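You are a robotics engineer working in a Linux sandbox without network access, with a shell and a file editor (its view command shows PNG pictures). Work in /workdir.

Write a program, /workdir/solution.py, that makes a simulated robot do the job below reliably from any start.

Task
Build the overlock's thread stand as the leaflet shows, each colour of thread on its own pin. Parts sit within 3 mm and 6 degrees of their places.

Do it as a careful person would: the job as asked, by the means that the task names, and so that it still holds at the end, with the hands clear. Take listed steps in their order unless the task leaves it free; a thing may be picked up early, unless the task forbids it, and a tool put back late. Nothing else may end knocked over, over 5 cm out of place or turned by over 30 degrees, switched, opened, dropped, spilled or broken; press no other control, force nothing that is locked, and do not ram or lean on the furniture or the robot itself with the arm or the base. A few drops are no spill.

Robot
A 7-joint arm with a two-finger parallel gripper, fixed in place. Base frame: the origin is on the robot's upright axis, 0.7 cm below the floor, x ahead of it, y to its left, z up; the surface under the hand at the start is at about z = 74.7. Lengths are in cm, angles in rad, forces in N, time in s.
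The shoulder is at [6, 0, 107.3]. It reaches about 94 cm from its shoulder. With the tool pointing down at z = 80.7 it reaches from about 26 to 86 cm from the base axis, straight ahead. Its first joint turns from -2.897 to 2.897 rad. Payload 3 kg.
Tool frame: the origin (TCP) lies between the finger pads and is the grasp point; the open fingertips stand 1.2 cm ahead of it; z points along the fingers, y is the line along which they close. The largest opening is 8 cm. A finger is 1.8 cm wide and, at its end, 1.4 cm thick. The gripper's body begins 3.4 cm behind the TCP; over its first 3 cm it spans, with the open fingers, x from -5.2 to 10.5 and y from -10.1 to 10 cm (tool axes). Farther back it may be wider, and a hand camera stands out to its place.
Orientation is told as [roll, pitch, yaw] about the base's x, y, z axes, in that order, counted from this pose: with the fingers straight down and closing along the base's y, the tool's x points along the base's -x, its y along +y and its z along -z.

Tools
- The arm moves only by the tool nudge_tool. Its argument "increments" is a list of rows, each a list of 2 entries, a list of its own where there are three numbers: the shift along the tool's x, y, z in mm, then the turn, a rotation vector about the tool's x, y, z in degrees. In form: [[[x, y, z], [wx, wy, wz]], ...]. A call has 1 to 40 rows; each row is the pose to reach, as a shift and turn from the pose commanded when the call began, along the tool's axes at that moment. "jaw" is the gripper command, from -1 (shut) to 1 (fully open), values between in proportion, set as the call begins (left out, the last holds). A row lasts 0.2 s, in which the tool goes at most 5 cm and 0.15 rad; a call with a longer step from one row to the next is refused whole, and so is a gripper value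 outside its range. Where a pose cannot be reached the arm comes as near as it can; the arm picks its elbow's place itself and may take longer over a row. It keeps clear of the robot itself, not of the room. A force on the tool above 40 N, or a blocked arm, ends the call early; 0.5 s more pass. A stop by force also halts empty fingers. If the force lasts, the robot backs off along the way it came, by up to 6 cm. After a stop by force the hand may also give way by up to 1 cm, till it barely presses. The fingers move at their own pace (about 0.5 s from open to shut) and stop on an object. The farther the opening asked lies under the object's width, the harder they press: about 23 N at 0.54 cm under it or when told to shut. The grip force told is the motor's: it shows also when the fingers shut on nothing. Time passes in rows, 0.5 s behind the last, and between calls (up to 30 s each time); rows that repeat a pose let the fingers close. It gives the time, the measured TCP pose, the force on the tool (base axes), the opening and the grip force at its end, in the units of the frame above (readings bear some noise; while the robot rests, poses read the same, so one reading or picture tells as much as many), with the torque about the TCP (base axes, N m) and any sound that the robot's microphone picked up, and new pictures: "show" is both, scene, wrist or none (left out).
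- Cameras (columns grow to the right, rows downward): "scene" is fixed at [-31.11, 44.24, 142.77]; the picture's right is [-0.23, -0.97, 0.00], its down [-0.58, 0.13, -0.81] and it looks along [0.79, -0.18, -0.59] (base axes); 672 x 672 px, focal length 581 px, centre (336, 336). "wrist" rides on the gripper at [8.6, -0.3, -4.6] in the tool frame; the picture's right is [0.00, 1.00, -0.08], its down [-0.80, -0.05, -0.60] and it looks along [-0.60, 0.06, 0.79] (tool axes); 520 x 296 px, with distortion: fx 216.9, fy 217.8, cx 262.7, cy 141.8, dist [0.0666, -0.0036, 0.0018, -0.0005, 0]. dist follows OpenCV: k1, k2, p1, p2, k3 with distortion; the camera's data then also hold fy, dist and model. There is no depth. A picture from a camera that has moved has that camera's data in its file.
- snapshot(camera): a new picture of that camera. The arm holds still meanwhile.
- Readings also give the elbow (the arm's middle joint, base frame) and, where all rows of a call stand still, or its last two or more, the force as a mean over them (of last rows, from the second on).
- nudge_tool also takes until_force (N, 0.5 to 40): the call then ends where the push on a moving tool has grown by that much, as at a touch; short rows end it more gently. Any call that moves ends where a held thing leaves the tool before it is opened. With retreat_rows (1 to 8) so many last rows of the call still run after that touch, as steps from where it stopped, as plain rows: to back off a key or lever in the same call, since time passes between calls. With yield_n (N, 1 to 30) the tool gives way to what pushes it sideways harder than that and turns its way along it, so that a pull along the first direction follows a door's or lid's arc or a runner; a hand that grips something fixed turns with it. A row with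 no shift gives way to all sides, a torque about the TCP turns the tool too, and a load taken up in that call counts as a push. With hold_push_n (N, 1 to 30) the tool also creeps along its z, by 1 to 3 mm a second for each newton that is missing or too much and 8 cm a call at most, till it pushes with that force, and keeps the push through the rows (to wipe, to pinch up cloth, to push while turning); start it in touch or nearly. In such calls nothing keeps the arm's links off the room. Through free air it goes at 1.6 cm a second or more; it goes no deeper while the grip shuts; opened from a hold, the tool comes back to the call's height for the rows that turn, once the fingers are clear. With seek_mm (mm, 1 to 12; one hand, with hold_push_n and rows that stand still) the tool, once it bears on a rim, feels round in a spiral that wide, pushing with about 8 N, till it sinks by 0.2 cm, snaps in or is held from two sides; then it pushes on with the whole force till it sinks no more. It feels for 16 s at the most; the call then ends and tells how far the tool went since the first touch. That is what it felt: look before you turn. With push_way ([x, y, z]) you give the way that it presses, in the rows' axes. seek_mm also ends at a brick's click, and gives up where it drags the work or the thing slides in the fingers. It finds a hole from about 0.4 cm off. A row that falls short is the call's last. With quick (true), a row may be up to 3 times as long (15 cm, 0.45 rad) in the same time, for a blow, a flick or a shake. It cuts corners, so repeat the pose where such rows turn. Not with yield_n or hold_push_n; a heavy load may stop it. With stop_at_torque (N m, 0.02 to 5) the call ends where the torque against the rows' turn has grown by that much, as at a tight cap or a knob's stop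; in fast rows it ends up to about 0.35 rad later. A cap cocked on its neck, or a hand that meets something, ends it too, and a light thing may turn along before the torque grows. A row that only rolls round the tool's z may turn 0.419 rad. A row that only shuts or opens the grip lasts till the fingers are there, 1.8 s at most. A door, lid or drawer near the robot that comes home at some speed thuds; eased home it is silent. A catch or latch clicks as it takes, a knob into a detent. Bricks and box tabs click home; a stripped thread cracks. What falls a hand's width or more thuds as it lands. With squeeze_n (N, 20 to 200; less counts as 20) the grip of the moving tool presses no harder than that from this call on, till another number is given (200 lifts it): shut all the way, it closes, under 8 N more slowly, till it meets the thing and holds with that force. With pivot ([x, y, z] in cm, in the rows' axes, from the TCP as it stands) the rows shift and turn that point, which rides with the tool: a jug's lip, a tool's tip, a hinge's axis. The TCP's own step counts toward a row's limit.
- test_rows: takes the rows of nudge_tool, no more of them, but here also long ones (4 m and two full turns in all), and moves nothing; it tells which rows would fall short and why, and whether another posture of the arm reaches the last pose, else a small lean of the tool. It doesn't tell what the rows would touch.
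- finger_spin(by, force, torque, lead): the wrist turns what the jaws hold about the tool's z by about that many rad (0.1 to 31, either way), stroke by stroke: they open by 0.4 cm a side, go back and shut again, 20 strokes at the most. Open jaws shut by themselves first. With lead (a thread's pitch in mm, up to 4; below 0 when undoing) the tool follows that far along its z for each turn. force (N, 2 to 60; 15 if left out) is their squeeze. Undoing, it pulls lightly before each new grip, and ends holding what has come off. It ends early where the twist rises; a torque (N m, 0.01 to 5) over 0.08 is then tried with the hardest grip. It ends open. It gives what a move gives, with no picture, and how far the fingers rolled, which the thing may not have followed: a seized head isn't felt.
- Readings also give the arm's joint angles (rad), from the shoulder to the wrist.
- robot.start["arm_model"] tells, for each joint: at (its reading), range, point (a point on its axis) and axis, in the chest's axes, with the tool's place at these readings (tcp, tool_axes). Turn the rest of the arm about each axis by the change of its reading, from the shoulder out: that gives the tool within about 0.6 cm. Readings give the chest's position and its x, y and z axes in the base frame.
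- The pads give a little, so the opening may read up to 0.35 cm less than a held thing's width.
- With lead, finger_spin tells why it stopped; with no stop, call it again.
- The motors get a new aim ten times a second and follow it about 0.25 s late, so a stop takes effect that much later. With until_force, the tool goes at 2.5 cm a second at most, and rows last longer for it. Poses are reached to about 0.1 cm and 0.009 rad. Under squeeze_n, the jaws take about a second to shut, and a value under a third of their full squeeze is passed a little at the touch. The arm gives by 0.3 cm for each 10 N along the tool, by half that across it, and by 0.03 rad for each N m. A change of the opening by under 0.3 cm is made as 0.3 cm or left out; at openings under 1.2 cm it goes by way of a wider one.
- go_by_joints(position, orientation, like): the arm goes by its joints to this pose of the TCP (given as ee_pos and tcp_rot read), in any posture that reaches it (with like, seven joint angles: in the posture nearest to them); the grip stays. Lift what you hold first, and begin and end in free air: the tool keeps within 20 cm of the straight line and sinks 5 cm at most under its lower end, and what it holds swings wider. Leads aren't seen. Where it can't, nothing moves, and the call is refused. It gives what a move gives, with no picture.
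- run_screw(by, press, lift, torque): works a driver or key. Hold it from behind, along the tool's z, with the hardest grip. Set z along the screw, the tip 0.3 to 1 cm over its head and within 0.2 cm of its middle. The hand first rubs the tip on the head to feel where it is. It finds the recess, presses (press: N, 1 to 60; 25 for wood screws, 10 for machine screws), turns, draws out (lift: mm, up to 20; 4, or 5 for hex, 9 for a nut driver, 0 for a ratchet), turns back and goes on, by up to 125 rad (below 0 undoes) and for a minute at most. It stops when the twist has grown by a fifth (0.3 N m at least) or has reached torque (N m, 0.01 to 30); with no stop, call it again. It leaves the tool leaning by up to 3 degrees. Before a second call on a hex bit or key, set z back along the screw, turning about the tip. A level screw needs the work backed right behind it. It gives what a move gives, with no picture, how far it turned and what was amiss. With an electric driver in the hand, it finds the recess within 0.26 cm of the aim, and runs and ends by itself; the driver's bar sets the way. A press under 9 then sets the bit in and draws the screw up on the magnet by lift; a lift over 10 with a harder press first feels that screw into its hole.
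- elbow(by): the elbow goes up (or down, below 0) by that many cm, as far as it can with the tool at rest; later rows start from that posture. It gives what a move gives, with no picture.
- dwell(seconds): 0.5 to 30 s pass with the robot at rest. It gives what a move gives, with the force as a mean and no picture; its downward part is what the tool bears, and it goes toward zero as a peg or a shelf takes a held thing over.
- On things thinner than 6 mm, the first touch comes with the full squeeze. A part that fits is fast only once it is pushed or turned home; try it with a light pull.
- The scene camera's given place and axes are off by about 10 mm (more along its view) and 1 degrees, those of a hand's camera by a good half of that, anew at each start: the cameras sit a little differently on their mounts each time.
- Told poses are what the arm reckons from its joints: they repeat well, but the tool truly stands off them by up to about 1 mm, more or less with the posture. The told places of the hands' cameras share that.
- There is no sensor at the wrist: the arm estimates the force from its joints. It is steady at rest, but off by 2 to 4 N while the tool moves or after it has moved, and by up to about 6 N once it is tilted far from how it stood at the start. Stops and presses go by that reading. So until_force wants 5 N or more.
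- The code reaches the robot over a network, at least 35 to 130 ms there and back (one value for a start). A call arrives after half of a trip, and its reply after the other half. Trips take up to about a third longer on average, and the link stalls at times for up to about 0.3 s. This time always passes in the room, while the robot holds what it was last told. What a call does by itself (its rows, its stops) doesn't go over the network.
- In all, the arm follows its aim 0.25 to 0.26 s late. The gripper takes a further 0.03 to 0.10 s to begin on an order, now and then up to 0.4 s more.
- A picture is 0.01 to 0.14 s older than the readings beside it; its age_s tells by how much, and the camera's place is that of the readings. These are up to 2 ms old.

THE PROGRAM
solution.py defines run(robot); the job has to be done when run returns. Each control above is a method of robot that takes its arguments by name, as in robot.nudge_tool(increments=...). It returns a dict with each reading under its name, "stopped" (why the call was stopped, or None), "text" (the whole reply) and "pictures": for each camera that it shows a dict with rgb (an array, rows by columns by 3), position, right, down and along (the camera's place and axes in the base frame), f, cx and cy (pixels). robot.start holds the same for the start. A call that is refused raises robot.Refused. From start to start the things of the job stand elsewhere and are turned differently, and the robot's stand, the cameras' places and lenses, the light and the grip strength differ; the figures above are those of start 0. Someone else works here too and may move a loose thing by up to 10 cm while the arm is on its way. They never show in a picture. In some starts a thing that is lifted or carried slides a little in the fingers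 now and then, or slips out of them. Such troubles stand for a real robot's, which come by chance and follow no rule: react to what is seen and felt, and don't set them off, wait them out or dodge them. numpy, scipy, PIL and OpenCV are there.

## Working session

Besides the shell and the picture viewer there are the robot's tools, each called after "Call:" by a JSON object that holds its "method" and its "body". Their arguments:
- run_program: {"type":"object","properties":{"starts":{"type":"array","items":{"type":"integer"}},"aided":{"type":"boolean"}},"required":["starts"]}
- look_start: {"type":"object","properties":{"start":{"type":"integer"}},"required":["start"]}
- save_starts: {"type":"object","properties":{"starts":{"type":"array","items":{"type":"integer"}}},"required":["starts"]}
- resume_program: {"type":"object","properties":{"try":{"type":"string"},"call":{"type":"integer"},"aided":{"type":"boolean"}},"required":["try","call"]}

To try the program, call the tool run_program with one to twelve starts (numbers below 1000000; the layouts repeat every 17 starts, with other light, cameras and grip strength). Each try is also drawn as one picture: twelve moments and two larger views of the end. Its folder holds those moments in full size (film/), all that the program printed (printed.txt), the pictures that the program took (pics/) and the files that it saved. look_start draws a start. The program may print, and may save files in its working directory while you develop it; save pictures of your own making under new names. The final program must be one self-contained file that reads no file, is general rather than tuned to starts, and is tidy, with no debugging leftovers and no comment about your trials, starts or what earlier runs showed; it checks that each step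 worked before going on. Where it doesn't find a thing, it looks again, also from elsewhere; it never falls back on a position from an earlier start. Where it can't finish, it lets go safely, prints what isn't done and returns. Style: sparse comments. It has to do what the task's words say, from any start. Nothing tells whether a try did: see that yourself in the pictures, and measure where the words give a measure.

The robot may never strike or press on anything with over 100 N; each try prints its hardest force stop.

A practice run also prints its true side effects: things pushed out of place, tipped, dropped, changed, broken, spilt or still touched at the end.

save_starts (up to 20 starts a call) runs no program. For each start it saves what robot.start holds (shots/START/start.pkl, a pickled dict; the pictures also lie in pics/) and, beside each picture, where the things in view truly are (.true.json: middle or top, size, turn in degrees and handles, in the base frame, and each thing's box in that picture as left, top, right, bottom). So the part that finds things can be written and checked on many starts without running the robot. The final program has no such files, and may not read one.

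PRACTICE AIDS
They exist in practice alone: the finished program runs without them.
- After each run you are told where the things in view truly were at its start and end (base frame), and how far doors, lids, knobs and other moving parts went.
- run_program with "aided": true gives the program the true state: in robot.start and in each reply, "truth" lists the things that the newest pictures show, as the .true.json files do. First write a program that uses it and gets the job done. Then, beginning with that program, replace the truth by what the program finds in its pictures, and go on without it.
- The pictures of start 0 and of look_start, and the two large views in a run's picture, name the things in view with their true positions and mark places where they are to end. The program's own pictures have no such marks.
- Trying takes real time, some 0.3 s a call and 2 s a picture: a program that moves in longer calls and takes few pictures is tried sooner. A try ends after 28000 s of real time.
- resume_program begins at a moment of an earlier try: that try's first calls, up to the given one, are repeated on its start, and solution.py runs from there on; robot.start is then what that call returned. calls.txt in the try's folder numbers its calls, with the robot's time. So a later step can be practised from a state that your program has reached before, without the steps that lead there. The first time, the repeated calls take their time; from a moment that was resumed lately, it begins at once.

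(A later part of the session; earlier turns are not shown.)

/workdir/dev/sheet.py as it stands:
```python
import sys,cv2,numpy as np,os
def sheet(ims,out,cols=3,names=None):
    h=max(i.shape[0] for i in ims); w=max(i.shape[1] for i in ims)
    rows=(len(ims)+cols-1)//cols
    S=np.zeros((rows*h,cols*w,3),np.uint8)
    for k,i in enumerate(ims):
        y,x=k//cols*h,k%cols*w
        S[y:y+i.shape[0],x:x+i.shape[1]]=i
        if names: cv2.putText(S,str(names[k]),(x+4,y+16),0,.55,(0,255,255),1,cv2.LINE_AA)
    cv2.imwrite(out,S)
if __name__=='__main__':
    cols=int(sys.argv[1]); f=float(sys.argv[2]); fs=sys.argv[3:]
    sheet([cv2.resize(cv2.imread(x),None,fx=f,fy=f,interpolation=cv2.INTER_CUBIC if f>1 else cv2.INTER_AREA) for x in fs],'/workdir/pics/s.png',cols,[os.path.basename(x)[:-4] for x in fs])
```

```bash
cd /workdir && cat src/g_arm.py src/h_plan.py src/i_job.py dev/wrap.py
```

```text
# ---------------------------------------------------------------- moving

HAND_DOWN = np.diag([-1.0, 1, -1, 1])


class Arm:
    """The robot's controls in terms of poses, with its latest readings."""

    def __init__(self, robot):
        self.robot, self.chain, self.mount = robot, Chain(robot.start), np.eye(4)
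        self.note(robot.start)
        self.aim = self.pose
        picture = robot.start["pictures"]["wrist"]
        self.camera = carry(inverse(self.pose), picture["position"])
        self.sight = np.array(picture["along"]) @ self.pose[:3, :3]

    def note(self, reply):
        self.pose = rigid(reply["ee_pos"], Rotation.from_euler("xyz", reply["tcp_rot"]).as_rotvec()) @ HAND_DOWN
        self.q, self.opening = np.array(reply["joint angles"]), reply["gripper_width"]
        self.force, self.stopped = np.array(reply["wrist_force"]), reply.get("stopped")
        return reply

    def follow(self, poses, **options):
        steps = inverse(self.aim) @ np.array(poses)
        rows = np.stack([10 * steps[:, :3, 3], Rotation.from_matrix(steps[:, :3, :3]).as_rotvec(degrees=True)], 1)
        return self.note(self.robot.nudge_tool(increments=rows.tolist(), **options))

    def arrive(self, goal):
        if self.stopped or distance(self.pose, goal) > 1.0:
            self.aim = self.pose
            raise Trouble("the arm was held up")
        self.aim = goal

    def steps(self, goal, pace):
        count = min(40, int(max(distance(self.aim, goal) / pace, angle_between(self.aim, goal) / 0.08)) + 1)
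        return [blend(self.aim, goal, (i + 1) / count) for i in range(count)]

    def line(self, goal, pace=1.5):
        """Goes straight to the goal, by at most `pace` a row."""
        self.follow(self.steps(goal, pace))
        self.arrive(goal)

    def lower(self, depth, pace, force):
        """Goes straight down till it touches; tells how far short of the depth it stayed."""
        goal = shifted(self.aim, -UP * depth)
        self.follow(self.steps(goal, pace), until_force=force)
        short = self.pose[2, 3] - goal[2, 3]
        self.aim = shifted(goal, UP * short) if self.stopped else goal
        return short

    def swing(self, q):
        count = int(np.abs((q - self.q) * [1, 1, 1, 1, 0.6, 0.6, 0.3]).max() / 0.9) + 1
        postures = np.linspace(self.q, q, count + 1)[1:]
        for posture, pose in zip(postures, self.chain.forward(postures)[0]):
            angles = Rotation.from_matrix((pose @ HAND_DOWN)[:3, :3]).as_euler("xyz")
            self.note(self.robot.go_by_joints(position=pose[:3, 3].tolist(), orientation=angles.tolist(),
                                              like=posture.tolist()))
            self.arrive(pose)

    def jaws(self, width):
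        self.follow([self.aim], jaw=float(np.clip(width / 4 - 1, -1, 1)))

    def look(self):
        picture = self.follow([self.aim], show="wrist")["pictures"]["wrist"]
        return View(picture, self.mount, self.pose, self.opening)

# ---------------------------------------------------------------- planning

# Boxes round the hand in the tool's axes: the low corner, the high corner and the margin to keep.
HAND = [((-2.6, -10.3, -10), (2.6, 10.3, -3.4), 0.4), ((-5.3, -2.4, -8.5), (-2.5, 2.4, -3.4), 0.5),
        ((2.5, -2, -10), (9, 2, -6), 0.6), ((-4.5, -9.5, -16), (4.5, 10, -10), 0.8),
        ((-5.3, -5.3, -27), (5.3, 5.3, -12), 0.8)]
FOREARM = ((-7, -12, -7), (7, 12, 40), 1.0)
TILTS = np.radians([0, 12, -12, 22, -20, 33, -33, 45, -45, 56, 68])
HOVER = 8.0

Stop = collections.namedtuple("Stop", "cost pose q")
Grasp = collections.namedtuple("Grasp", "cost part grip opening stop")


class Seat:
    """A place on a carrier. A part enters it from `depth` above and may be left to slide the last stretch."""

    def __init__(self, carrier, point, depth=0.0, slide=0.0):
        self.carrier, self.point, self.depth, self.slide = carrier, point, depth * carrier.scale, slide

    @property
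    def pose(self):
        return upright(self.carrier.world(self.point), yaw_of(self.carrier.pose))


class Room:
    """Tells how much room the arm has among some things on the table."""

    def __init__(self, arm, table, clouds):
        self.chain, self.table = arm.chain, table
        self.camera = (arm.camera + (-1.3, -1.7, -3), arm.camera + (2.3, 1.7, 1.1), 0.6)
        self.clouds = [np.float32(cloud) for cloud in clouds]

    def boxes(self, opening):
        half = opening / 2
        boxes = HAND + [self.camera]
        for thick, z0, z1, margin in ((1.5, -1.0, 1.2, 0.15), (2.9, -3.4, -1.0, 0.3)):
            boxes += [((-0.9, y, z0), (0.9, y + thick, z1), margin) for y in (half, -half - thick)]
        return boxes

    def forearms(self, q):
        _, points, axes = self.chain.forward(q)
        frames = np.tile(np.eye(4), (len(q), 1, 1))
        frames[:, :3] = np.stack([np.cross(axes[:, 4], axes[:, 5]), axes[:, 5], -axes[:, 4], points[:, 5]], -1)
        return frames

    def slack(self, frames, boxes):
        """For each frame, how far its boxes stay from the table and from each thing, beyond their margins."""
        corners = [np.array(list(itertools.product(*zip(low, high)))) for low, high, _ in boxes]
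        corners = np.einsum("nij,bcj->nbci", frames[:, :3, :3], corners) + frames[:, None, None, :3, 3]
        slack = np.full((len(frames), 1 + len(self.clouds)), 8.0)
        slack[:, 0] = (corners[..., 2].min(2) - [margin for *_, margin in boxes]).min(1) - self.table
        least, most = corners.min((0, 1, 2)) - 8, corners.max((0, 1, 2)) + 8
        back = np.float32(inverse(frames))
        for k, cloud in enumerate(self.clouds, 1):
            points = cloud[((cloud > least) & (cloud < most)).all(1)]
            local = back[:, :3, :3] @ points.T + back[:, :3, 3:]
            for low, high, margin in boxes if len(points) else ():
                outside = np.maximum(np.float32(low)[:, None] - local, local - np.float32(high)[:, None])
                slack[:, k] = np.minimum(slack[:, k], outside.max(1).min(1) - margin)
        return slack

    def rate(self, poses, opening, rise):
        """A posture and a cost for each pose that the tool is to reach from `rise` above it."""
        q, cost = np.zeros((len(poses), 7)), np.full(len(poses), np.inf)
        slack = self.slack(poses, self.boxes(opening))
        free = slack.min(1) >= 0
        if free.any():
            q[free], strain = self.chain.postures(poses[free])
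            above, reached = self.chain.solve(q[free], shifted(poses[free], UP * rise))
            slack = np.minimum(slack[free], self.slack(self.forearms(q[free]), [FOREARM]))
            total = (strain + self.chain.strain(above)) / 2 + 1.5 * np.exp(-slack[:, 1:] / 1.2).sum(1)
            total += 3 * (1 + poses[free, 2, 2]) + 30 * poses[free, 2, 1] ** 2
            cost[free] = np.where(reached & (slack.min(1) >= 0), total, np.inf)
        return q, cost

    def route(self, start, goal, boxes):
        """The lowest roomy way between two stops: straight up, across by the joints and straight down.

        Gives the two stops at the top."""
        best, least = None, np.inf
        for height in np.arange(12, 62, 4):
            tops = [self.lifted(stop, self.table + height, boxes) for stop in (start, goal)]
            if None in tops:
                continue
            count = int(np.abs((tops[1].q - tops[0].q) * [4, 4, 3, 3, 1, 1, 1]).max() / 0.2) + 2
            q = np.linspace(tops[0].q, tops[1].q, count)
            slack = min(self.slack(self.chain.forward(q)[0], boxes).min(), self.slack(self.forearms(q), [FOREARM]).min())
            cost = height / 10 + 20 * np.exp(-slack / 1.2)
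            if slack > 1 and cost < least:
                best, least = tops, cost
            if least < height / 10 + 0.4:
                break
        if best is None:
            raise Trouble("there is no clear way")
        return best

    def lifted(self, stop, height, boxes):
        """The stop at a height over another, drawn toward the robot if that is out of reach."""
        inward = unit((self.chain.shoulder - stop.pose[:3, 3]) * [1, 1, 0])
        for pull in (0, 2, 4, 7, 11):
            shift = UP * max(height - stop.pose[2, 3], 0) + inward * pull
            leg = np.array([shifted(stop.pose, shift * share) for share in np.linspace(0, 1, 9)])
            q, reached = self.chain.solve([stop.q], leg[-1:], 12)
            if reached[0]:
                slack = self.slack(leg, boxes).min(1) if pull else np.zeros(1)
                return Stop(0, leg[-1], q[0]) if slack.min() > min(slack[0], 0.5) - 0.2 else None
        return None

    def landing(self, part, hold, width, seat, bias=0.0):
        """The easiest stop to let go of a part on a seat, held with the tool at `hold` in its axes."""
        opening = min(width + 1.2, 8.0)
        poses = seat.pose @ part.shape.spins @ hold
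        short = np.zeros(len(poses))
        while seat.slide:
            slack = self.slack(shifted(poses, short[:, None] * UP), self.boxes(opening)).min(1)
            tight = (slack < 0) & (short < seat.slide)
            if not tight.any():
                break
            short[tight] += 0.1 - slack[tight]
        poses = shifted(poses, short[:, None] * UP)
        q, cost = self.rate(poses, opening, seat.depth + 4)
        cost += 0.3 * short + bias
        return Stop(cost.min(), poses[cost.argmin()], q[cost.argmin()])

    def grasp(self, part, seat):
        """The easiest way to take a part such that it can be set on the seat."""
        best = Grasp(np.inf, part, None, None, None)
        itself = copy.copy(self)
        itself.table, itself.clouds = -np.inf, [np.float32(part.shape.cloud * part.scale)]
        for grip, tilt in itertools.product(part.shape.grips, TILTS):
            width, cost = grip.width * part.scale, grip.cost + 1.5 * abs(tilt)
            hold = tool_pose(np.array(grip.point) * part.scale, grip.heading, tilt)
            if cost + 3 * (1 - np.cos(tilt)) > best.cost or itself.slack(hold[None], HAND + [self.camera]).min() < 0:
                continue
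            poses = part.pose @ part.shape.spins @ hold
            poses = shifted(poses, UP * np.clip(0.08 - self.slack(poses, self.boxes(width)[-4:])[:, :1], 0, 0.9))
            for spare in (2.4, 1.0):
                opening = min(width + spare, 8.0)
                q, costs = self.rate(poses, opening, HOVER)
                i = costs.argmin()
                total = cost + costs[i] + (2.4 - spare)
                if total < best.cost:
                    hold = inverse(part.pose @ part.shape.spins[i]) @ poses[i]
                    total += self.landing(part, hold, width, seat).cost
                    if total < best.cost:
                        best = Grasp(total, part, grip, opening, Stop(0, poses[i], q[i]))
                if np.isfinite(costs[i]):
                    break
        return best


# ---------------------------------------------------------------- the job

TABLE_GUESS = 74.5
TRIES = 8
FEELERS = [(0, 0, 0), *circle(0.2, 0, count=4), *circle(0.4, 0, count=8)]


class Builder:
    def __init__(self, robot):
        self.arm, self.bench = Arm(robot), None
        self.held = self.hold = self.grip = None
        self.mounted, self.lost = {}, []
        self.steps = ["dishes", "adapters", "cones", "mast", "guide arm"]
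        scene = robot.start["pictures"]["scene"]
        eye, along = np.array(scene["position"]), np.array(scene["along"])
        self.centre = eye + along * (TABLE_GUESS - eye[2]) / along[2]

    # -- getting about

    def room(self, without=None):
        if self.bench is None:
            return Room(self.arm, TABLE_GUESS + 30, [])
        things = [part for part in self.bench.parts if part not in (without, self.held)]
        return Room(self.arm, self.bench.table, [part.world(part.shape.cloud) for part in things])

    def bearing(self, point):
        return np.arctan2(*(point - self.arm.chain.shoulder)[1::-1])

    def above(self, stop, rise):
        pose = shifted(stop.pose, UP * rise)
        return Stop(0, pose, self.arm.chain.solve([stop.q], pose[None])[0][0])

    def travel(self, stop):
        arm, room = self.arm, self.room()
        if distance(arm.aim, stop.pose) > 2.5 or np.abs(arm.q - stop.q).max() > 0.3:
            boxes = room.boxes(arm.opening)
            if self.held:
                load = carry(inverse(self.hold), self.held.shape.cloud * self.held.scale)
                boxes.append((load.min(0), load.max(0), 0.3))
            up, across = room.route(Stop(0, arm.aim, arm.q), stop, boxes)
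            if distance(arm.aim, up.pose) > 0.3:
                arm.line(up.pose, 3.0)
            arm.swing(across.q)
        if distance(arm.aim, stop.pose) > 0.1 or angle_between(arm.aim, stop.pose) > 0.01:
            arm.line(stop.pose)

    def look_at(self, point, heading, tilt, height):
        """A picture of a point from a height over it, with the hand about so as the room allows."""
        poses = np.array([tool_pose(point, heading + turn, tilt + lean)
                          for turn in np.radians(range(0, 360, 30)) for lean in (0, -0.3, 0.3)])
        sight = poses[:, :3, :3] @ self.arm.sight
        poses = shifted(poses, sight * height / np.minimum(sight[:, 2:], -0.3) - poses[:, :3, :3] @ self.arm.camera)
        wish = 4 * angle_between(poses[0], poses) ** 2
        for rise in (0, 6, 12):
            q, cost = self.room().rate(shifted(poses, UP * rise), 12, 3)
            i = (cost + wish).argmin()
            if np.isfinite(cost[i]):
                self.travel(Stop(0, shifted(poses[i], UP * rise), q[i]))
                return [self.look()]
        return []

    def look(self):
        view = self.arm.look()
        if self.held:
            self.check_hold(view)
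            view.load = self.held.at(self.held.pose)
        return view

    # -- finding the things

    def sweep(self, aside=0.0):
        arm, views = self.arm, []
        for radius, heading, tilt, bearings in ((50, np.pi, 0.4, (-52, -26, 0, 26, 52)),
                                                (92, np.pi, -0.2, (40, 13, -13, -40)),
                                                (72, -1.0, 0.5, (-28, 0, 28))):
            for bearing in self.bearing(self.centre) + aside + np.radians(bearings):
                point = carry(upright([*arm.chain.shoulder[:2], TABLE_GUESS], bearing), (radius, 0, 0))
                views += self.look_at(point, bearing + heading, tilt, 40 + 10 * tilt)
        return views

    def explore(self):
        arm = self.arm
        arm.line(shifted(arm.aim, UP * max(TABLE_GUESS + 36 - arm.aim[2, 3], 0)), 3.0)
        views, missing = [], "everything"
        for aside in (0, 0.25, -0.25):
            views += self.sweep(aside)
            try:
                bench = Bench(views, self.centre)
            except Trouble:
                continue
            missing = ", ".join(map(str, bench.take_stock(views, self.bearing(self.centre) - np.pi / 2)))
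            if not missing:
                break
        else:
            raise Trouble(f"not found: {missing}")
        self.bench, self.base = bench, bench.all(BASE)[0]
        for turn in (-1.6, 2.6):
            views += self.look_at(self.base.middle(), self.bearing(self.base.middle()) + turn, 0.0, 18)
        bench.calibrate([part for part in bench.parts if part.shape is not LEAFLET], views, 2)
        self.threads = self.read(views)

    def read(self, views):
        eye = self.arm.chain.shoulder
        leaflets = [leaflet for leaflet in self.bench.all(LEAFLET) if leaflet.local(eye)[1] < 0]
        leaflets.sort(key=lambda leaflet: distance(leaflet.pose, self.base.pose))
        for turn, leaflet in itertools.product((0, 0.4, -0.4), leaflets):
            point = leaflet.world(carry(PAGE, PAGE_CONES.mean((0, 1))))
            views = views + self.look_at(point, yaw_of(leaflet.pose) - np.pi / 2 + turn, -0.2, 18)
            threads = read_leaflet(leaflet, views)
            if threads:
                return threads
        raise Trouble("the leaflet can't be read")

    def seen(self, part, view, spread):
        """Refits a part that should lie within about `spread` of where it was; tells whether it is there."""
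        before = part.pose
        turn = spread / 2 if part.shape is MAST else spread / np.ptp(part.shape.cloud, axis=0).max()
        credit = self.bench.credit(part, [view], freedom=(spread, spread, 0, 0, 0, turn, 0), slide=3 + int(8 * spread))
        trace("seen", part, round(credit, 2), (part.pose - before)[:2, 3], check=part)  # DEV
        if credit < SURE:
            part.pose = before
        self.bring_along(part, before)
        return credit >= SURE

    def bring_along(self, carrier, before):
        if carrier is self.base:
            for part in self.mounted:
                part.pose = carrier.pose @ inverse(before) @ part.pose

    def search(self, part):
        """Finds a part that is not where it was: close by first, then all over the table."""
        bench, views, around = self.bench, [], part.middle()
        around[2] = bench.table
        bench.parts.remove(part)
        for turns in ((np.pi, -2.0, -0.8), (0.5, 2.2), None):
            for turn in turns or ():
                views += self.look_at(around, self.bearing(around) + turn, 0.25, 32)
            if turns is None:
                views += self.sweep()
            survey = bench.survey(views, around, 24) if turns else bench.survey(views)
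            found = []
            if part.shape is MAST:
                blocks, bench.parts = bench.all(BLOCK), [other for other in bench.parts if other.shape is not BLOCK]
                if not bench.find(survey, BLOCK):
                    bench.parts += blocks
                found = bench.find_mast(views)
            found = found or bench.find(survey, part.shape, part.colour, 1, len(part.shape.rests))
            if found:
                before, part.pose, bench.parts[-1] = part.pose, found[0].pose, part
                return self.bring_along(part, before)
        raise Trouble(f"the {part} is nowhere to be seen")

    # -- handling

    def pick(self, grasp):
        """Takes a part; tells False if it has to be planned anew as it lies elsewhere."""
        arm, part = self.arm, grasp.part
        planned = part.pose
        self.travel(self.above(grasp.stop, HOVER))
        arm.jaws(grasp.opening)
        if not self.seen(part, self.look(), 0.6):
            print(f"The {part} is not where it was.")
            self.search(part)
            return False
        if distance(part.pose, planned) > 0.6 or angle_between(part.pose, planned) > 0.1:
            return False
        hover = shifted(part.pose @ inverse(planned) @ grasp.stop.pose, UP * HOVER)
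        arm.line(hover)
        width = grasp.grip.width * part.scale
        if arm.lower(HOVER, 0.5, 12) < 0.3:
            arm.jaws(0)
        trace("grip", part, round(arm.opening - width, 2), round(grasp.cost, 1), "tilt", round(np.degrees(np.arcsin(arm.pose[2, 0]))))  # DEV
        if not -0.7 < arm.opening - width < 0.4:
            arm.jaws(grasp.opening)
            arm.line(hover)
            raise Trouble(f"the grip on the {part} failed")
        hold = inverse(part.pose) @ arm.pose
        off_centre = carry(inverse(hold), np.array(grasp.grip.point) * part.scale)[1]
        self.held, self.grip, self.hold = part, grasp.grip, hold @ rigid((0, off_centre, 0))
        arm.line(hover, 1.0)
        return True

    def check_hold(self, view):
        """Measures how the held part sits in the fingers, where it may have slid or turned."""
        part, tool = self.held, view.tool
        if self.arm.opening < 0.5:
            raise Trouble(f"the {part} has slipped out")
        part.pose = tool @ inverse(self.hold)
        slid = [part.at(tool @ rigid(turn=(0, turn, 0)) @ inverse(self.hold)) for turn in np.arange(-0.6, 0.61, 0.1)]
        still = fit(part, [view], (), (0.05, 0.04, 0.05, 0.003, 0.01, 0.003, 0), tool)
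        credits = [fit(guess, [view], (), (0.6, 0.04, 0.6, 0.005, 0.1, 0.005, 0), tool, 22) for guess in slid]
        if max(credits) > still + 0.08:
            part.pose = slid[np.argmax(credits)].pose
        trace("hold", part, round(still, 2), round(max(credits), 2), check=part)  # DEV
        self.hold = inverse(part.pose) @ tool

    def aligned(self, seat):
        """The tool's pose that has the held part on its seat."""
        poses = seat.pose @ self.held.shape.spins @ self.hold
        return poses[angle_between(self.arm.aim, poses).argmin()]

    def approach(self, seat):
        """Brings the held part over its seat with both freshly measured; gives the stop to let go at."""
        arm, part = self.arm, self.held
        for _ in range(4):
            turns = angle_between(arm.aim, seat.pose @ part.shape.spins @ self.hold)
            stop = self.room().landing(part, self.hold, self.grip.width * part.scale, seat, 0.3 * (turns > 0.13))
            if np.isinf(stop.cost):
                raise Trouble(f"there is no room to set the {part} down")
            short = stop.pose[2, 3] - (seat.pose @ self.hold)[2, 3]
            self.travel(self.above(stop, seat.depth - short + 4))
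            view = self.look()
            if seat.carrier is self.base and not self.seen(self.base, view, 0.15):
                self.search(self.base)
                continue
            aligned = shifted(self.aligned(seat), UP * short)
            if distance(aligned, stop.pose) < 0.3 and angle_between(aligned, stop.pose) < 0.05:
                return short
        raise Trouble(f"the {part} won't come into line")

    def put(self, seat):
        arm, part = self.arm, self.held
        short = self.approach(seat)
        for feeler in FEELERS if seat.depth else ():
            for _ in range(4):
                ready = shifted(self.aligned(seat), UP * (seat.depth + 0.6) + feeler)
                arm.line(ready, 0.8)
                self.look()
                if distance(shifted(self.aligned(seat), UP * (seat.depth + 0.6) + feeler), ready) < 0.08:
                    break
            stuck = arm.lower(1.6, 0.2, 11)
            trace("enter", part, round(stuck, 2), arm.force, feeler)  # DEV
            if stuck < 0.4:
                break
            arm.line(ready, 0.5)
        else:
            if seat.depth:
                raise Trouble(f"the {part} won't go onto its place")
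        depth = arm.aim[2, 3] - self.aligned(seat)[2, 3] - short
        if depth > 0.5 and arm.lower(depth - 0.3, 0.5, 14) > 0.4:
            raise Trouble(f"the {part} jams")
        depth = arm.aim[2, 3] - self.aligned(seat)[2, 3] - short
        arm.lower(depth + (0.4 if short < 0.01 else 0), 0.12, 7)
        trace("down", part, round(short, 2), round(arm.pose[2, 3] - self.aligned(seat)[2, 3], 2), arm.force)  # DEV
        arm.jaws(arm.opening + 1.2)
        self.held, part.pose = None, seat.pose
        arm.line(shifted(arm.aim, UP * max(seat.depth - short + 3, 7)))

    def install(self, choices):
        """Puts the easiest of some parts on its seat, and gives that part."""
        for _ in range(TRIES):
            grasp = Grasp(np.inf, *[None] * 4)
            for part in sorted(choices, key=lambda part: np.linalg.norm(part.middle() - self.arm.chain.shoulder)):
                if grasp.cost > 3.5:
                    grasp = min(grasp, self.room(part).grasp(part, choices[part]), key=lambda grasp: grasp.cost)
            if np.isinf(grasp.cost):
                raise Trouble(f"no {part.shape.name} can be reached")
            part = grasp.part
            try:
                if self.pick(grasp):
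                    self.put(choices[part])
                    self.seen(part, self.look(), 0.15)
                    self.mounted[part] = choices[part]
                    return part
            except Trouble as trouble:
                print(f"Trying again: {trouble}.")
                trace(self.arm.stopped)  # DEV
                if self.held and self.arm.opening > 0.5:
                    self.arm.jaws(0)
                if self.held and self.arm.opening > 0.5:
                    raise
                if self.held:
                    part.pose, self.held = self.arm.pose @ inverse(self.hold), None
                    self.arm.jaws(8)
                    self.search(part)
        raise Trouble(f"the {part} took too many tries")

    def build(self):
        self.explore()
        bench, base = self.bench, self.base
        print("The leaflet shows:", ", ".join(self.threads))
        for shape, height, slide in ((DISH, PLATE_TOP, 4), (ADAPTER, PLATE_TOP + DISH_FLOOR, 4)):
            for pin in PINS:
                seat = Seat(base, (*pin, height), PIN_TOP - height, slide)
                self.install({part: seat for part in bench.all(shape) if part not in self.mounted})
            self.steps.pop(0)
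        seats = {thread: Seat(base, (*pin, height), PIN_TOP - height, 2) for thread, pin in zip(self.threads, PINS)}
        for _ in PINS:
            self.install({part: seats[part.colour] for part in bench.all(CONE) if part not in self.mounted})
        self.steps.pop(0)
        mast = self.install({bench.all(MAST)[0]: Seat(base, (*SOCKET, PLATE_TOP), SOCKET_TOP - PLATE_TOP)})
        self.steps.pop(0)
        self.install({bench.all(GUIDE)[0]: Seat(mast, (0, 0, MAST_SHOULDER), MAST_TOP - MAST_SHOULDER)})
        self.steps.pop(0)


def run(robot):
    builder = Builder(robot)
    try:
        builder.build()
        print("The thread stand is built.")
    except (Trouble, robot.Refused) as trouble:
        print(f"Stopped: {trouble}. Not done: {', '.join(builder.steps)}.")


import pickle as _pickle, time as _time, traceback as _tb
np.set_printoptions(precision=2,suppress=True,linewidth=200)
_run=run; _LOG=[]; _OUT=[None]; _TRUTH=[[]]
_NAMES={'base':'thread stand base','dish':'cone dish','adapter':'cone adapter','cone':'overlock cone','mast':'square mast','guide arm':'thread guide arm',"mast's block":'mast block'}
def trace(*a,check=None):
    s=' '.join(map(str,a))
    if check is not None:
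        c=[t for t in _TRUTH[0] if t['name']==_NAMES[check.shape.name]]
        if c:
            m=check.world((check.shape.cloud.max(0)+check.shape.cloud.min(0))/2); t=min(c,key=lambda t:np.linalg.norm(t['centre']-m))
            s+=f" | err {m-t['centre']} tilt {np.degrees(np.arccos(min(1,check.pose[2,2]))):.1f}/{t['tilt']}"
            if check.shape.turns<24: s+=f" yaw {wrap(np.degrees(yaw_of(check.pose))-t['yaw'],360/check.shape.turns):.1f}"
    _print(len(_LOG),s,file=_OUT[0],flush=True)
_print=print
def print(*a): _print(*a); trace('>>',*a)
class _Proxy:
    def __init__(s,r): s._r=r; s.start=r.start; s.Refused=r.Refused
    def __getattr__(s,n):
        def f(**k):
            try: o=getattr(s._r,n)(**k)
            except s.Refused as e: _LOG.append((n,k,str(e))); trace('REFUSED',n,e); raise
            _LOG.append((n,k,o))
            if o.get('pictures') and 'truth' in o: _TRUTH[0]=o['truth']
            if o.get('stopped') and 'as was asked' not in o['stopped']: trace('STOP',o['stopped'][:150])
            for l in o['text'].split('\n'):
                if 'sound' in l or 'hear' in l: trace('SOUND',l[:150])
            return o
        return f
def run(robot):
    _OUT[0]=open('log.txt','w'); t=_time.time(); c=_time.process_time()
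    try: _run(_Proxy(robot))
    except Exception: trace(_tb.format_exc()); raise
    finally:
        trace('real',round(_time.time()-t),'cpu',round(_time.process_time()-c))
        if not getattr(robot,'replay',0): _pickle.dump((robot.start,_LOG),open('log.pkl','wb'))
```

```bash
cd /workdir && head -150 runs/008_start17/log.txt; cat dev/common.py dev/replay.py dev/build.sh; ls runs/008_start17 runs/008_start17/film; cat runs/008_start17/printed.txt
```

```text
49 found base [62.97 27.92 74.79] 0.72 0.55 
49 found guide arm [54.83 22.49 74.79] 0.83 0.73 
49 found mast's block [73.73  8.01 74.79] 0.88 0.73 
49 found dish [24.8  41.27 74.79] 0.72 0.75 
49 found dish [34.64 29.87 74.79] 0.73 0.72 
49 found dish [39.5  52.91 74.79] 0.7 0.75 
49 found dish [28.31 55.02 74.79] 0.67 0.75 
49 found adapter [31.26 18.34 74.79] 0.87 0.79 
49 found adapter [40.22 42.99 74.79] 0.84 0.81 
49 found adapter [51.51 -7.01 74.79] 0.85 0.78 
49 found adapter [16.24 41.19 74.79] 0.91 0.74 
49 found yellow cone [82.51  3.65 74.79] 0.89 0.73 
49 found red cone [73.83 -7.38 74.79] 0.89 0.79 
49 found blue cone [45.33  9.08 74.79] 0.92 0.77 
49 found white cone [60.67  1.76 74.79] 0.77 0.61 
49 leaflet [118.3   -4.79  74.79] -50 0.996 0.85
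49 leaflet [60.12 61.16 74.79] -50 1.0 0.84
49 leaflet [93.84 31.97 74.79] 130 0.998 0.72
55 >> The leaflet shows: yellow, blue, red, white
60 seen dish 0.89 [-0.03 -0.03] | err [-0.06  0.01 -0.04] tilt 0.0/0
63 grip dish -0.06 2.5 tilt 0
68 hold dish 0.49 0.49 | err [-0.01  0.06 -0.04] tilt 0.3/0
68 seen base 0.57 [-0.02  0.03] | err [-0.01  0.02  0.03] tilt 0.0/0 yaw 0.3
70 hold dish 0.49 0.49 | err [-0.03  0.06  0.01] tilt 0.3/0
71 enter dish 0.01 [2.3 2.9 2.8] (0, 0, 0)
73 down dish 2.47 2.44 [1.2 0.1 1.2]
76 seen dish 0.86 [0.   0.02] | err [-0.09  0.07 -0.12] tilt 0.0/0
81 seen dish 0.88 [ 0.   -0.02] | err [ 0.03  0.01 -0.04] tilt 0.0/0
84 grip dish -0.1 2.9 tilt 0
89 hold dish 0.59 0.59 | err [ 0.05  0.08 -0.01] tilt 0.3/0
89 seen base 0.67 [ 0.01 -0.03] | err [-0.   -0.01  0.03] tilt 0.0/0 yaw 0.3
91 hold dish 0.56 0.57 | err [ 0.04  0.07 -0.04] tilt 0.4/0
92 enter dish -0.03 [1.5 1.1 1.9] (0, 0, 0)
94 down dish 2.32 2.33 [1.5 0.4 1.2]
97 seen dish 0.85 [ 0.07 -0.  ] | err [-0.03  0.1  -0.12] tilt 0.0/0
102 seen dish 0.86 [-0.01 -0.03] | err [ 0.03 -0.03 -0.04] tilt 0.0/0
105 grip dish -0.1 2.5 tilt 0
110 hold dish 0.56 0.56 | err [-0.04  0.05 -0.04] tilt 0.1/0
110 seen base 0.66 [-0.01 -0.02] | err [-0.01 -0.02  0.03] tilt 0.0/0 yaw 0.3
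112 hold dish 0.54 0.54 | err [-0.    0.07 -0.01] tilt 0.0/0
113 enter dish 0.01 [-0.6  1.2  2.7] (0, 0, 0)
115 down dish 2.28 2.27 [ 0.9 -0.1  2.3]
118 seen dish 0.87 [0.07 0.03] | err [ 0.06 -0.01 -0.12] tilt 0.0/0
123 seen dish 0.87 [-0.  0.] | err [ 0.03  0.01 -0.04] tilt 0.0/0
126 grip dish -0.06 2.9 tilt 0
131 hold dish 0.64 0.64 | err [ 0.03 -0.01  0.02] tilt 0.2/0
131 seen base 0.5 [ 0.03 -0.03] | err [ 0.02 -0.05  0.03] tilt 0.0/0 yaw 0.3
133 hold dish 0.63 0.63 | err [ 0.02  0.01 -0.11] tilt 0.1/0
134 enter dish 0.02 [-0.7  2.5  3.2] (0, 0, 0)
136 down dish 2.55 2.52 [1.1 0.7 2.7]
139 seen dish 0.87 [-0.02  0.  ] | err [ 0.01  0.01 -0.12] tilt 0.0/0
145 seen adapter 0.85 [-0.02 -0.02] | err [-0.04 -0.03 -0.03] tilt 0.0/0
148 grip adapter -0.01 2.8 tilt 12
154 hold adapter 0.84 0.88 | err [-0.02  0.    0.03] tilt 0.3/0
154 seen base 0.68 [-0.03  0.03] | err [-0.01 -0.02  0.03] tilt 0.0/0 yaw 0.3
156 hold adapter 0.85 0.86 | err [-0.12 -0.04  0.08] tilt 0.3/0
157 enter adapter -0.06 [-0.5  0.3  3.4] (0, 0, 0)
159 down adapter 0.0 0.1 [0.3 1.6 2.5]
162 seen adapter 0.69 [0.03 0.01] | err [-0.07  0.01 -0.14] tilt 0.0/0
166 seen adapter 0.88 [ 0.   -0.05] | err [-0.03  0.01 -0.03] tilt 0.0/0
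169 grip adapter -0.05 2.2 tilt 0
174 hold adapter 0.73 0.82 | err [-0.05  0.11 -0.06] tilt 3.1/0
174 seen base 0.66 [-0.    0.02] | err [-0.01 -0.01  0.03] tilt 0.0/0 yaw 0.1
178 hold adapter 0.8 0.84 | err [ 0.07 -0.1  -0.02] tilt 0.1/3
178 seen base 0.58 [-0.    0.01] | err [-0.01  0.01  0.03] tilt 0.0/0 yaw 0.4
180 hold adapter 0.76 0.77 | err [ 0.07 -0.07 -0.09] tilt 0.2/3
181 enter adapter 0.96 [-0.7  1.   3.4] (0, 0, 0)
184 hold adapter 0.76 0.79 | err [ 0.1  -0.15 -0.06] tilt 0.3/3
185 enter adapter 0.72 [0.7 1.3 0.2] [0.2 0.  0. ]
188 hold adapter 0.77 0.79 | err [ 0.11 -0.14 -0.12] tilt 0.3/3
189 enter adapter 1.0 [-0.2  1.6  3.3] [0.  0.2 0. ]
192 hold adapter 0.79 0.78 | err [ 0.05 -0.08 -0.05] tilt 0.3/3
193 enter adapter 0.95 [0.  0.7 2.9] [-0.2  0.   0. ]
196 hold adapter 0.73 0.72 | err [ 0.11 -0.14 -0.1 ] tilt 0.3/3
197 enter adapter 0.03 [4.  2.9 1.1] [-0.  -0.2  0. ]
199 down adapter 0.0 0.04 [-0.5  1.   3.2]
202 seen adapter 0.81 [-0.01 -0.07] | err [-0.01  0.04 -0.14] tilt 0.0/0
207 seen adapter 0.9 [-0.  0.] | err [ 0.    0.07 -0.03] tilt 0.0/0
210 grip adapter -0.05 2.2 tilt 0
215 hold adapter 0.72 0.84 | err [-0.17  0.09 -0.07] tilt 2.8/0
215 seen base 0.59 [ 0.04 -0.01] | err [ 0.02 -0.    0.03] tilt 0.0/0 yaw 0.4
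217 hold adapter 0.8 0.8 | err [-0.1   0.06 -0.01] tilt 0.0/3
218 enter adapter -0.03 [-0.7  1.9  0.3] (0, 0, 0)
220 down adapter 0.0 0.08 [-1.3  2.3  3.8]
223 seen adapter 0.89 [-0.06 -0.02] | err [-0.12  0.06 -0.14] tilt 0.0/0
229 seen adapter 0.88 [-0.02 -0.02] | err [-0.07  0.06 -0.03] tilt 0.0/0
232 grip adapter -0.05 2.2 tilt 0
238 hold adapter 0.75 0.79 | err [-0.04  0.09 -0.02] tilt 0.3/0
238 seen base 0.64 [-0.    0.02] | err [0.02 0.01 0.03] tilt 0.0/0 yaw 0.3
240 hold adapter 0.73 0.75 | err [-0.05  0.02  0.01] tilt 0.0/0
241 enter adapter 0.74 [-0.5  3.   2.4] (0, 0, 0)
244 hold adapter 0.73 0.77 | err [-0.01  0.    0.04] tilt 0.5/1
245 enter adapter 0.83 [-0.5  1.7  0.4] [0.2 0.  0. ]
248 hold adapter 0.72 0.74 | err [0.03 0.04 0.09] tilt 0.2/1
249 enter adapter 0.89 [-0.8 -0.2  2.9] [0.  0.2 0. ]
252 hold adapter 0.78 0.79 | err [ 0.04 -0.04  0.04] tilt 0.3/0
253 enter adapter -0.06 [2.5 1.3 2.1] [-0.2  0.   0. ]
255 down adapter 0.0 0.17 [4.1 1.1 2.7]
258 seen adapter 0.86 [-0.16  0.01] | err [-0.03  0.08 -0.14] tilt 0.0/0
264 seen blue cone 0.91 [-0.02 -0.01] | err [ 0.01  0.04 -0.06] tilt 0.0/0
267 grip blue cone -0.03 1.0 tilt 0
272 hold blue cone 0.77 0.78 | err [-0.1   0.05 -0.02] tilt 0.7/0
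272 seen base 0.7 [-0.02 -0.02] | err [ 0.   -0.01  0.03] tilt 0.0/0 yaw 0.2
274 hold blue cone 0.74 0.76 | err [-0.09  0.09 -0.07] tilt 0.3/0
275 enter blue cone 0.01 [1.7 2.2 0.4] (0, 0, 0)
277 down blue cone 0.0 0.02 [1.1 2.8 3.6]
280 seen blue cone 0.9 [ 0.16 -0.07] | err [ 0.07  0.02 -0.07] tilt 0.0/0
283 seen white cone 0.82 [0.02 0.01] | err [-0.02  0.04 -0.06] tilt 0.0/0
286 grip white cone -0.0 1.1 tilt 0
291 hold white cone 0.55 0.58 | err [-0.01 -0.03  0.04] tilt 0.0/0
291 seen base 0.54 [0.06 0.06] | err [0.06 0.05 0.03] tilt 0.0/0 yaw 0.1
293 hold white cone 0.58 0.55 | err [-0.02  0.05 -0.05] tilt 0.6/0
294 enter white cone -0.01 [1.  2.3 0.6] (0, 0, 0)
296 down white cone 0.0 0.04 [0.7 1.9 1.9]
299 seen white cone 0.81 [-0.   -0.09] | err [ 0.03 -0.01 -0.07] tilt 0.0/0
304 seen red cone 0.85 [0.02 0.01] | err [-0.03  0.01 -0.06] tilt 0.0/0
307 grip red cone -0.03 2.7 tilt 0
312 hold red cone 0.77 0.81 | err [-0.05 -0.02  0.01] tilt 0.2/0
312 seen base 0.58 [-0.08  0.04] | err [-0.02  0.08  0.03] tilt 0.0/0 yaw 0.0
314 hold red cone 0.8 0.83 | err [ 0.01  0.03 -0.09] tilt 0.5/0
315 enter red cone 0.02 [-0.7  1.4  2.9] (0, 0, 0)
317 down red cone 0.0 0.05 [0.9 0.7 2.4]
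320 seen red cone 0.86 [0.02 0.16] | err [-0.01  0.12 -0.07] tilt 0.0/0
326 seen yellow cone 0.88 [-0.01  0.02] | err [ 0.01  0.07 -0.06] tilt 0.0/0
329 grip yellow cone -0.03 2.2 tilt -12
335 hold yellow cone 0.75 0.8 | err [-0.04  0.02 -0.09] tilt 0.7/0
335 seen base 0.6 [ 0.01 -0.1 ] | err [-0.01 -0.02  0.03] tilt 0.0/0 yaw 0.1
337 hold yellow cone 0.77 0.8 | err [-0.02  0.06 -0.02] tilt 0.2/1
338 enter yellow cone 0.0 [1.7 2.8 0.4] (0, 0, 0)
340 down yellow cone 0.0 0.04 [0.8 4.  2.5]
343 seen yellow cone 0.85 [ 0.1  -0.13] | err [ 0.03 -0.08 -0.07] tilt 0.0/0
346 seen mast 0.82 [-0.05  0.06] | err [-0.09  0.08 -0.04] tilt 0.0/0 yaw 0.6
349 grip mast -0.05 0.1 tilt 0
354 hold mast 0.88 0.88 | err [-0.12 -0.04 -0.01] tilt 0.1/0 yaw 0.8
354 seen base 0.67 [0.01 0.05] | err [-0.    0.03  0.03] tilt 0.0/0 yaw 0.2
356 hold mast 0.84 0.85 | err [-0.1  -0.06  0.05] tilt 0.2/0 yaw 0.8
357 enter mast 0.97 [0.7 1.9 1.7] (0, 0, 0)
360 hold mast 0.8 0.81 | err [-0.12 -0.06 -0.01] tilt 0.4/0 yaw -0.2
361 enter mast 1.0 [-1.2  3.1  2.7] [0.2 0.  0. ]
364 hold mast 0.82 0.85 | err [-0.1  -0.08  0.04] tilt 0.2/0 yaw 0.2
365 enter mast 1.02 [0.4 1.4 1.4] [0.  0.2 0. ]
368 hold mast 0.82 0.84 | err [-0.06 -0.04  0.01] tilt 0.4/1 yaw 0.2
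369 enter mast 1.03 [1.3 0.3 3.3] [-0.2  0.   0. ]
372 hold mast 0.82 0.82 | err [-0.08  0.02 -0.02] tilt 0.3/0 yaw 0.2
373 enter mast 1.0 [0.3 2.  2.2] [-0.  -0.2  0. ]
376 hold mast 0.82 0.86 | err [-0.06 -0.02  0.05] tilt 0.2/0 yaw 0.3
377 enter mast 1.02 [0.7 1.5 3.5] [0.4 0.  0. ]
380 hold mast 0.83 0.86 | err [-0.12  0.01 -0.01] tilt 0.3/0 yaw 0.3
381 enter mast 1.02 [0.6 2.  1.8] [0.28 0.28 0.  ]
384 hold mast 0.84 0.87 | err [-0.1  -0.    0.03] tilt 0.5/1 yaw 0.3
import pickle,sys,glob,json,time
sys.path.insert(0,'/workdir/dev')
from sheet import sheet
for _f in sorted(glob.glob('/workdir/src/*.py')): exec(compile(open(_f).read(),_f,'exec'))
np.set_printoptions(precision=3,suppress=True,linewidth=170)
SETS={0:'runs/004_start0',**{s:f'runs/005_start{s}' for s in (1,5,8,9,12,14)}}
def truth_parts(truth):
    base=[t for t in truth if t['name']=='thread stand base'][0]; s=base['size'][0]/31.6; out=[]
    K={'thread stand base':BASE,'cone dish':DISH,'cone adapter':ADAPTER,'overlock cone':CONE,'square mast':MAST,'thread guide arm':GUIDE,'mast block':BLOCK}
    for t in truth:
        if t['name'] in K and t['tilt']<5:
            pose=upright([*t['centre'][:2],t['foot_top_z'][0] if abs(t['foot_top_z'][0]-base['foot_top_z'][0])>.3 else base['foot_top_z'][0]],np.radians(t['yaw']))
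            if K[t['name']] is GUIDE: pose=pose@rigid((0,2.8*s,0))
            out.append(Part(K[t['name']],pose,s))
    return out
def tool_of(o): return rigid(o['ee_pos'],Rotation.from_euler('xyz',o['tcp_rot']).as_rotvec())@np.diag([-1.,1,-1,1])
def load(s):
    L=pickle.load(open('/workdir/'+SETS[s]+'/log.pkl','rb')); mount=np.eye(4)
    key=lambda o:[t['centre'] for t in o['truth'] if t['name']=='overlock cone']
    L=[(t,o) for t,o in L if np.abs(np.array(key(o))-key(L[0][1])).max()<.3]
    views=[View(o['pictures']['wrist'],mount,tool_of(o),o['gripper_width']) for t,o in L]
    for v,(t,o) in zip(views,L): v.tag=t
    tr=list(L[0][1]['truth'])
    for t,o in L:
        for x in o['truth']:
            if not any(y['name']==x['name'] and np.abs(np.array(x['centre'])-y['centre']).max()<1 for y in tr): tr.append(x)
    return L,views,tr
def draw(view,parts,k=3,roi=None,sight=True,reach=1.5):
    im=cv2.resize(np.uint8(np.clip(view.rgb[...,::-1]*(130/max(60,np.median(view.rgb))),0,255)),None,fx=k,fy=k,interpolation=cv2.INTER_CUBIC)
    for p in parts:
        S=Sighting(p,view,parts,reach)
        if not len(S.edges): continue
        px=view.project(p.world(S.edges['point']))
        for a,b,w in zip(px,S.targets,S.agreement()):
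            cv2.circle(im,tuple(np.rint(((a+.5)*k-.5)*16).astype(int)),16,(0,255,0) if w>.4 else (0,0,255),-1,cv2.LINE_AA,4)
    if roi is not None:
        c=np.rint((view.project(np.array(roi[0]))+.5)*k).astype(int); h=roi[1]//2
        c=np.clip(c,0,im.shape[1::-1])
        im=cv2.copyMakeBorder(im,h,h,h,h,0)[c[1]:c[1]+2*h,c[0]:c[0]+2*h]
    return im
def shot(s):
    st=pickle.load(open(f'/workdir/shots/{s}/start.pkl','rb')); tr=[]
    for c in('scene','wrist'):
        j=json.load(open(f'/workdir/shots/{s}/pics/000_{c}.true.json')); j=j if isinstance(j,list) else j['things']
        for x in j:
            if not any(y['centre']==x['centre'] for y in tr): tr.append(x)
    return st,tr
trace=lambda *a,**k:None
# replay.py RUN [stop_call]: runs solution.py on the logged replies
import sys,pickle,os,numpy as np
class End(BaseException): pass
class Robot:
    replay=1
    class Refused(Exception): pass
    def __init__(s,run,stop=10**9): s.start,s.log=pickle.load(open(f'/workdir/runs/{run}/log.pkl','rb')); s.i=0; s.stop=stop
    def __getattr__(s,n):
        def f(**k):
            if s.i>=min(len(s.log),s.stop): raise End('end of log')
            m,kk,o=s.log[s.i]; s.i+=1
            if m!=n or set(kk)!=set(k): raise End(f'diverged at {s.i}: {n} {list(k)} vs {m} {list(kk)}')
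            if isinstance(o,str): raise s.Refused(o)
            return o
        return f
if __name__=='__main__':
    os.makedirs('/tmp/rp',exist_ok=True); os.chdir('/tmp/rp'); g={}
    exec(compile(open('/workdir/solution.py').read(),'/workdir/solution.py','exec'),g)
    try: g['run'](Robot(sys.argv[1],*map(int,sys.argv[2:])))
    except End as e: print(e)
#!/bin/bash
# build.sh [extra files]: dev build
cd /workdir; cat src/*.py "$@" > solution.py; python -m py_compile solution.py; wc -l solution.py
runs/008_start17:
calls.txt
film
film.png
log.txt
pics
printed.txt
solution.py

runs/008_start17/film:
00_0s.png
01_21s.png
02_59s.png
03_98s.png
04_128s.png
05_159s.png
06_221s.png
07_275s.png
08_339s.png
09_421s.png
10_582s.png
11_653s.png
The leaflet shows: yellow, blue, red, white
Trying again: the mast won't go onto its place.
Stopped: the mast won't go onto its place. Not done: mast, guide arm.
```

```bash
cd /workdir && ls runs/008_start17/pics | tail -40; ls -la runs/008_start17/pics | head; tail -60 runs/008_start17/calls.txt | cut -c1-200; cat dev/sheet.py; cat dev/phys1.py
```

```text
364_wrist.json
364_wrist.png
370_wrist.json
370_wrist.png
380_wrist.json
380_wrist.png
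382_wrist.json
382_wrist.png
388_wrist.json
388_wrist.png
391_wrist.json
391_wrist.png
400_wrist.json
400_wrist.png
402_wrist.json
402_wrist.png
406_wrist.json
406_wrist.png
410_wrist.json
410_wrist.png
414_wrist.json
414_wrist.png
418_wrist.json
418_wrist.png
423_wrist.json
423_wrist.png
427_wrist.json
427_wrist.png
431_wrist.json
431_wrist.png
435_wrist.json
435_wrist.png
439_wrist.json
439_wrist.png
443_wrist.json
443_wrist.png
447_wrist.json
447_wrist.png
452_wrist.json
452_wrist.png
total 17180
drwxr-xr-x 2 agent agent  12288 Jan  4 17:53 .
drwxr-xr-x 4 agent agent   4096 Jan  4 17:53 ..
-rw-r--r-- 1 agent agent    198 Jan  1  1970 000_scene.json
-rw-r--r-- 1 agent agent 759631 Jan  1  1970 000_scene.png
-rw-r--r-- 1 agent agent    276 Jan  1  1970 000_wrist.json
-rw-r--r-- 1 agent agent 204192 Jan  1  1970 000_wrist.png
-rw-r--r-- 1 agent agent    275 Jan  1  1970 006_wrist.json
-rw-r--r-- 1 agent agent 205621 Jan  1  1970 006_wrist.png
-rw-r--r-- 1 agent agent    274 Jan  1  1970 010_wrist.json
348 579.1 s nudge_tool
349 580.1 s nudge_tool
350 582.4 s nudge_tool
351 583.9 s nudge_tool
352 586.6 s go_by_joints
353 588.7 s nudge_tool
354 589.5 s nudge_tool
355 591.2 s nudge_tool
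356 592.0 s nudge_tool
357 594.3 s nudge_tool
358 595.3 s nudge_tool
359 596.0 s nudge_tool
360 596.8 s nudge_tool
361 599.0 s nudge_tool
362 599.9 s nudge_tool
363 600.7 s nudge_tool
364 601.4 s nudge_tool
365 603.8 s nudge_tool
366 604.8 s nudge_tool
367 605.5 s nudge_tool
368 606.3 s nudge_tool
369 608.4 s nudge_tool
370 609.3 s nudge_tool
371 610.2 s nudge_tool
372 610.9 s nudge_tool
373 613.1 s nudge_tool
374 614.0 s nudge_tool
375 614.8 s nudge_tool
376 615.5 s nudge_tool
377 617.6 s nudge_tool
378 618.5 s nudge_tool
379 619.3 s nudge_tool
380 620.1 s nudge_tool
381 622.2 s nudge_tool
382 623.2 s nudge_tool
383 624.0 s nudge_tool
384 624.7 s nudge_tool
385 627.0 s nudge_tool
386 627.9 s nudge_tool
387 628.7 s nudge_tool
388 629.4 s nudge_tool
389 631.6 s nudge_tool
390 632.5 s nudge_tool
391 633.5 s nudge_tool
392 634.2 s nudge_tool
393 636.5 s nudge_tool
394 637.5 s nudge_tool
395 638.2 s nudge_tool
396 639.0 s nudge_tool
397 641.1 s nudge_tool
398 642.1 s nudge_tool
399 642.9 s nudge_tool
400 643.6 s nudge_tool
401 646.0 s nudge_tool
402 647.0 s nudge_tool
403 647.7 s nudge_tool
404 648.5 s nudge_tool
405 650.7 s nudge_tool
406 651.7 s nudge_tool
407 652.4 s nudge_tool
import sys,cv2,numpy as np,os
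def sheet(ims,out,cols=3,names=None):
    h=max(i.shape[0] for i in ims); w=max(i.shape[1] for i in ims)
    rows=(len(ims)+cols-1)//cols
    S=np.zeros((rows*h,cols*w,3),np.uint8)
    for k,i in enumerate(ims):
        y,x=k//cols*h,k%cols*w
        S[y:y+i.shape[0],x:x+i.shape[1]]=i
        if names: cv2.putText(S,str(names[k]),(x+4,y+16),0,.55,(0,255,255),1,cv2.LINE_AA)
    cv2.imwrite(out,S)
if __name__=='__main__':
    cols=int(sys.argv[1]); f=float(sys.argv[2]); fs=sys.argv[3:]
    sheet([cv2.resize(cv2.imread(x),None,fx=f,fy=f,interpolation=cv2.INTER_CUBIC if f>1 else cv2.INTER_AREA) for x in fs],'/workdir/pics/s.png',cols,[os.path.basename(x)[:-4] for x in fs])
import pickle
np.set_printoptions(precision=2,suppress=True,linewidth=170)
def run(robot):
    arm=Arm(robot); log=[('start',robot.start)]; out=open('log.txt','w')
    def P(*a): print(*a,file=out,flush=True)
    tr=robot.start['truth']; T=lambda n:[t for t in tr if t['name']==n]
    b=T('thread stand base')[0]; s=b['size'][0]/31.6; z0=b['foot_top_z'][0]
    base=Part(BASE,upright([*b['centre'][:2],z0],np.radians(b['yaw'])),s)
    def st(tag,goal=None,o=None):
        P(tag,'z',round(arm.pose[2,3]-z0,2),'err',None if goal is None else (arm.pose[:3,3]-goal[:3,3],turn_between(goal,arm.pose)*1000),'F',arm.force,'w',arm.opening,arm.stopped,[l for l in (o or {'text':''})['text'].split('\n') if l.split(':')[0] not in ('time','ee_pos','tcp_rot','wrist_force','mean force','gripper_width','joint angles','elbow','chest position','chest axes',"joints allow a turn about the tool's z of")])
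    def pic(tag,name=None,near=None):
        o=arm.rest(show='both'); log.append((tag,o))
        if name:
            c=[t for t in o['truth'] if t['name']==name]; near=arm.pose[:3,3] if near is None else near
            t=min(c,key=lambda t:np.linalg.norm(np.array(t['centre'][:2])-near[:2])); P('   ',tag,t['centre'],t['yaw'],t['tilt'],np.array(t['foot_top_z'])-z0,'tool',arm.pose[:3,3])
    def go(pose):
        q,c=arm.chain.postures(pose[None]); assert np.isfinite(c[0]); arm.swing(pose,q[0])
    def at(p,z): p=p.copy(); p[2,3]=z; return p
    def job(name,xy,h0,grip,width,target,seat,mouth,h1,high=104):
        g=tool_pose([*xy,z0+grip],h0)
        go(at(g,high)); arm.open(width+2.5); arm.line(shifted(g,UP*8)); pic('pre',name)
        o=arm.line(g,1.5); st('at grasp',g,o); o=arm.line(g); st('again',g,o); pic('open')
        o=arm.rest(jaw=-1.0); st('shut',g,o); pic('shut',name)
        o=arm.line(shifted(g,UP*4),1); st('lift',None,o); pic('lifted',name)
        arm.line(at(g,high))
        p=tool_pose([*target[:2],z0+seat+grip],h1); go(at(p,high))
        a=shifted(p,UP*(mouth-seat+0.8)); arm.line(shifted(a,UP*4)); pic('over4',name); o=arm.line(a); st('over',a,o); o=arm.line(a); st('over2',a,o); o=arm.line(a); st('over3',a,o); pic('over',name)
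        for k in range(4):
            d=blend(a,shifted(p,-UP*.4),(k+1)/4)
            o=arm.line(d,0.3,until_force=7); st('down',d,o)
            if arm.stopped: break
        pic('down',name)
        if name!='cone dish':
            o=arm.rest(6,hold_push_n=12); st('push12',p,o); pic('push',name)
            o=arm.rest(8,hold_push_n=28); st('push28',p,o); pic('push',name)
            o=arm.line(shifted(arm.pose,UP*.9),.3); st('relax',p,o)
            o=arm.line(shifted(arm.pose,UP*.5),.1,until_force=5); st('pull',p,o); pic('pull',name)
            o=arm.rest(8,hold_push_n=28); st('push28',p,o)
            o=arm.line(shifted(arm.pose,UP*.7),.3); st('relax',p,o)
        o=arm.rest(jaw=min(1,(width+1.5)/4-1)); st('open',p,o); pic('released',name)
        arm.line(shifted(arm.pose,UP*7)); pic('after',name); arm.line(at(p,high))
    try:
        yb=yaw_of(base.pose); h=yb-np.pi/2
        pin=lambda i:base.world([*PINS[i],0])
        P('pin0',pin(0),'socket',base.world([*SOCKET,0]),s)
        job('cone dish',(34.7,29.8),np.pi,1.4,5.8*s,pin(0),1.3*s,8.4*s,h)
        job('cone adapter',(40.3,42.9),np.pi,4*s+.1,2.4*s,pin(0),1.7*s,8.4*s,h)
        job('overlock cone',(45.3,9.0),np.pi,7.5*s,4.1*s,pin(0),1.7*s,8.4*s,h)
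        m=T('square mast')[0]
        job('square mast',m['centre'][:2],np.radians(m['yaw'])+np.pi,0.8+18.2*s,1.4*s,base.world([*SOCKET,0]),1.3*s-.8,4.2*s-.8,h,108)
        m=T('thread guide arm')[0]; gp=upright(m['centre'],np.radians(m['yaw']))@rigid((0,2.8*s,0))
        job('thread guide arm',gp[:2,3],np.radians(m['yaw'])-np.pi/2,1.5,2.1*s,base.world([*SOCKET,0]),20.5*s,22.5*s,h,108)
    finally:
        pickle.dump(log,open('log.pkl','wb'))
```

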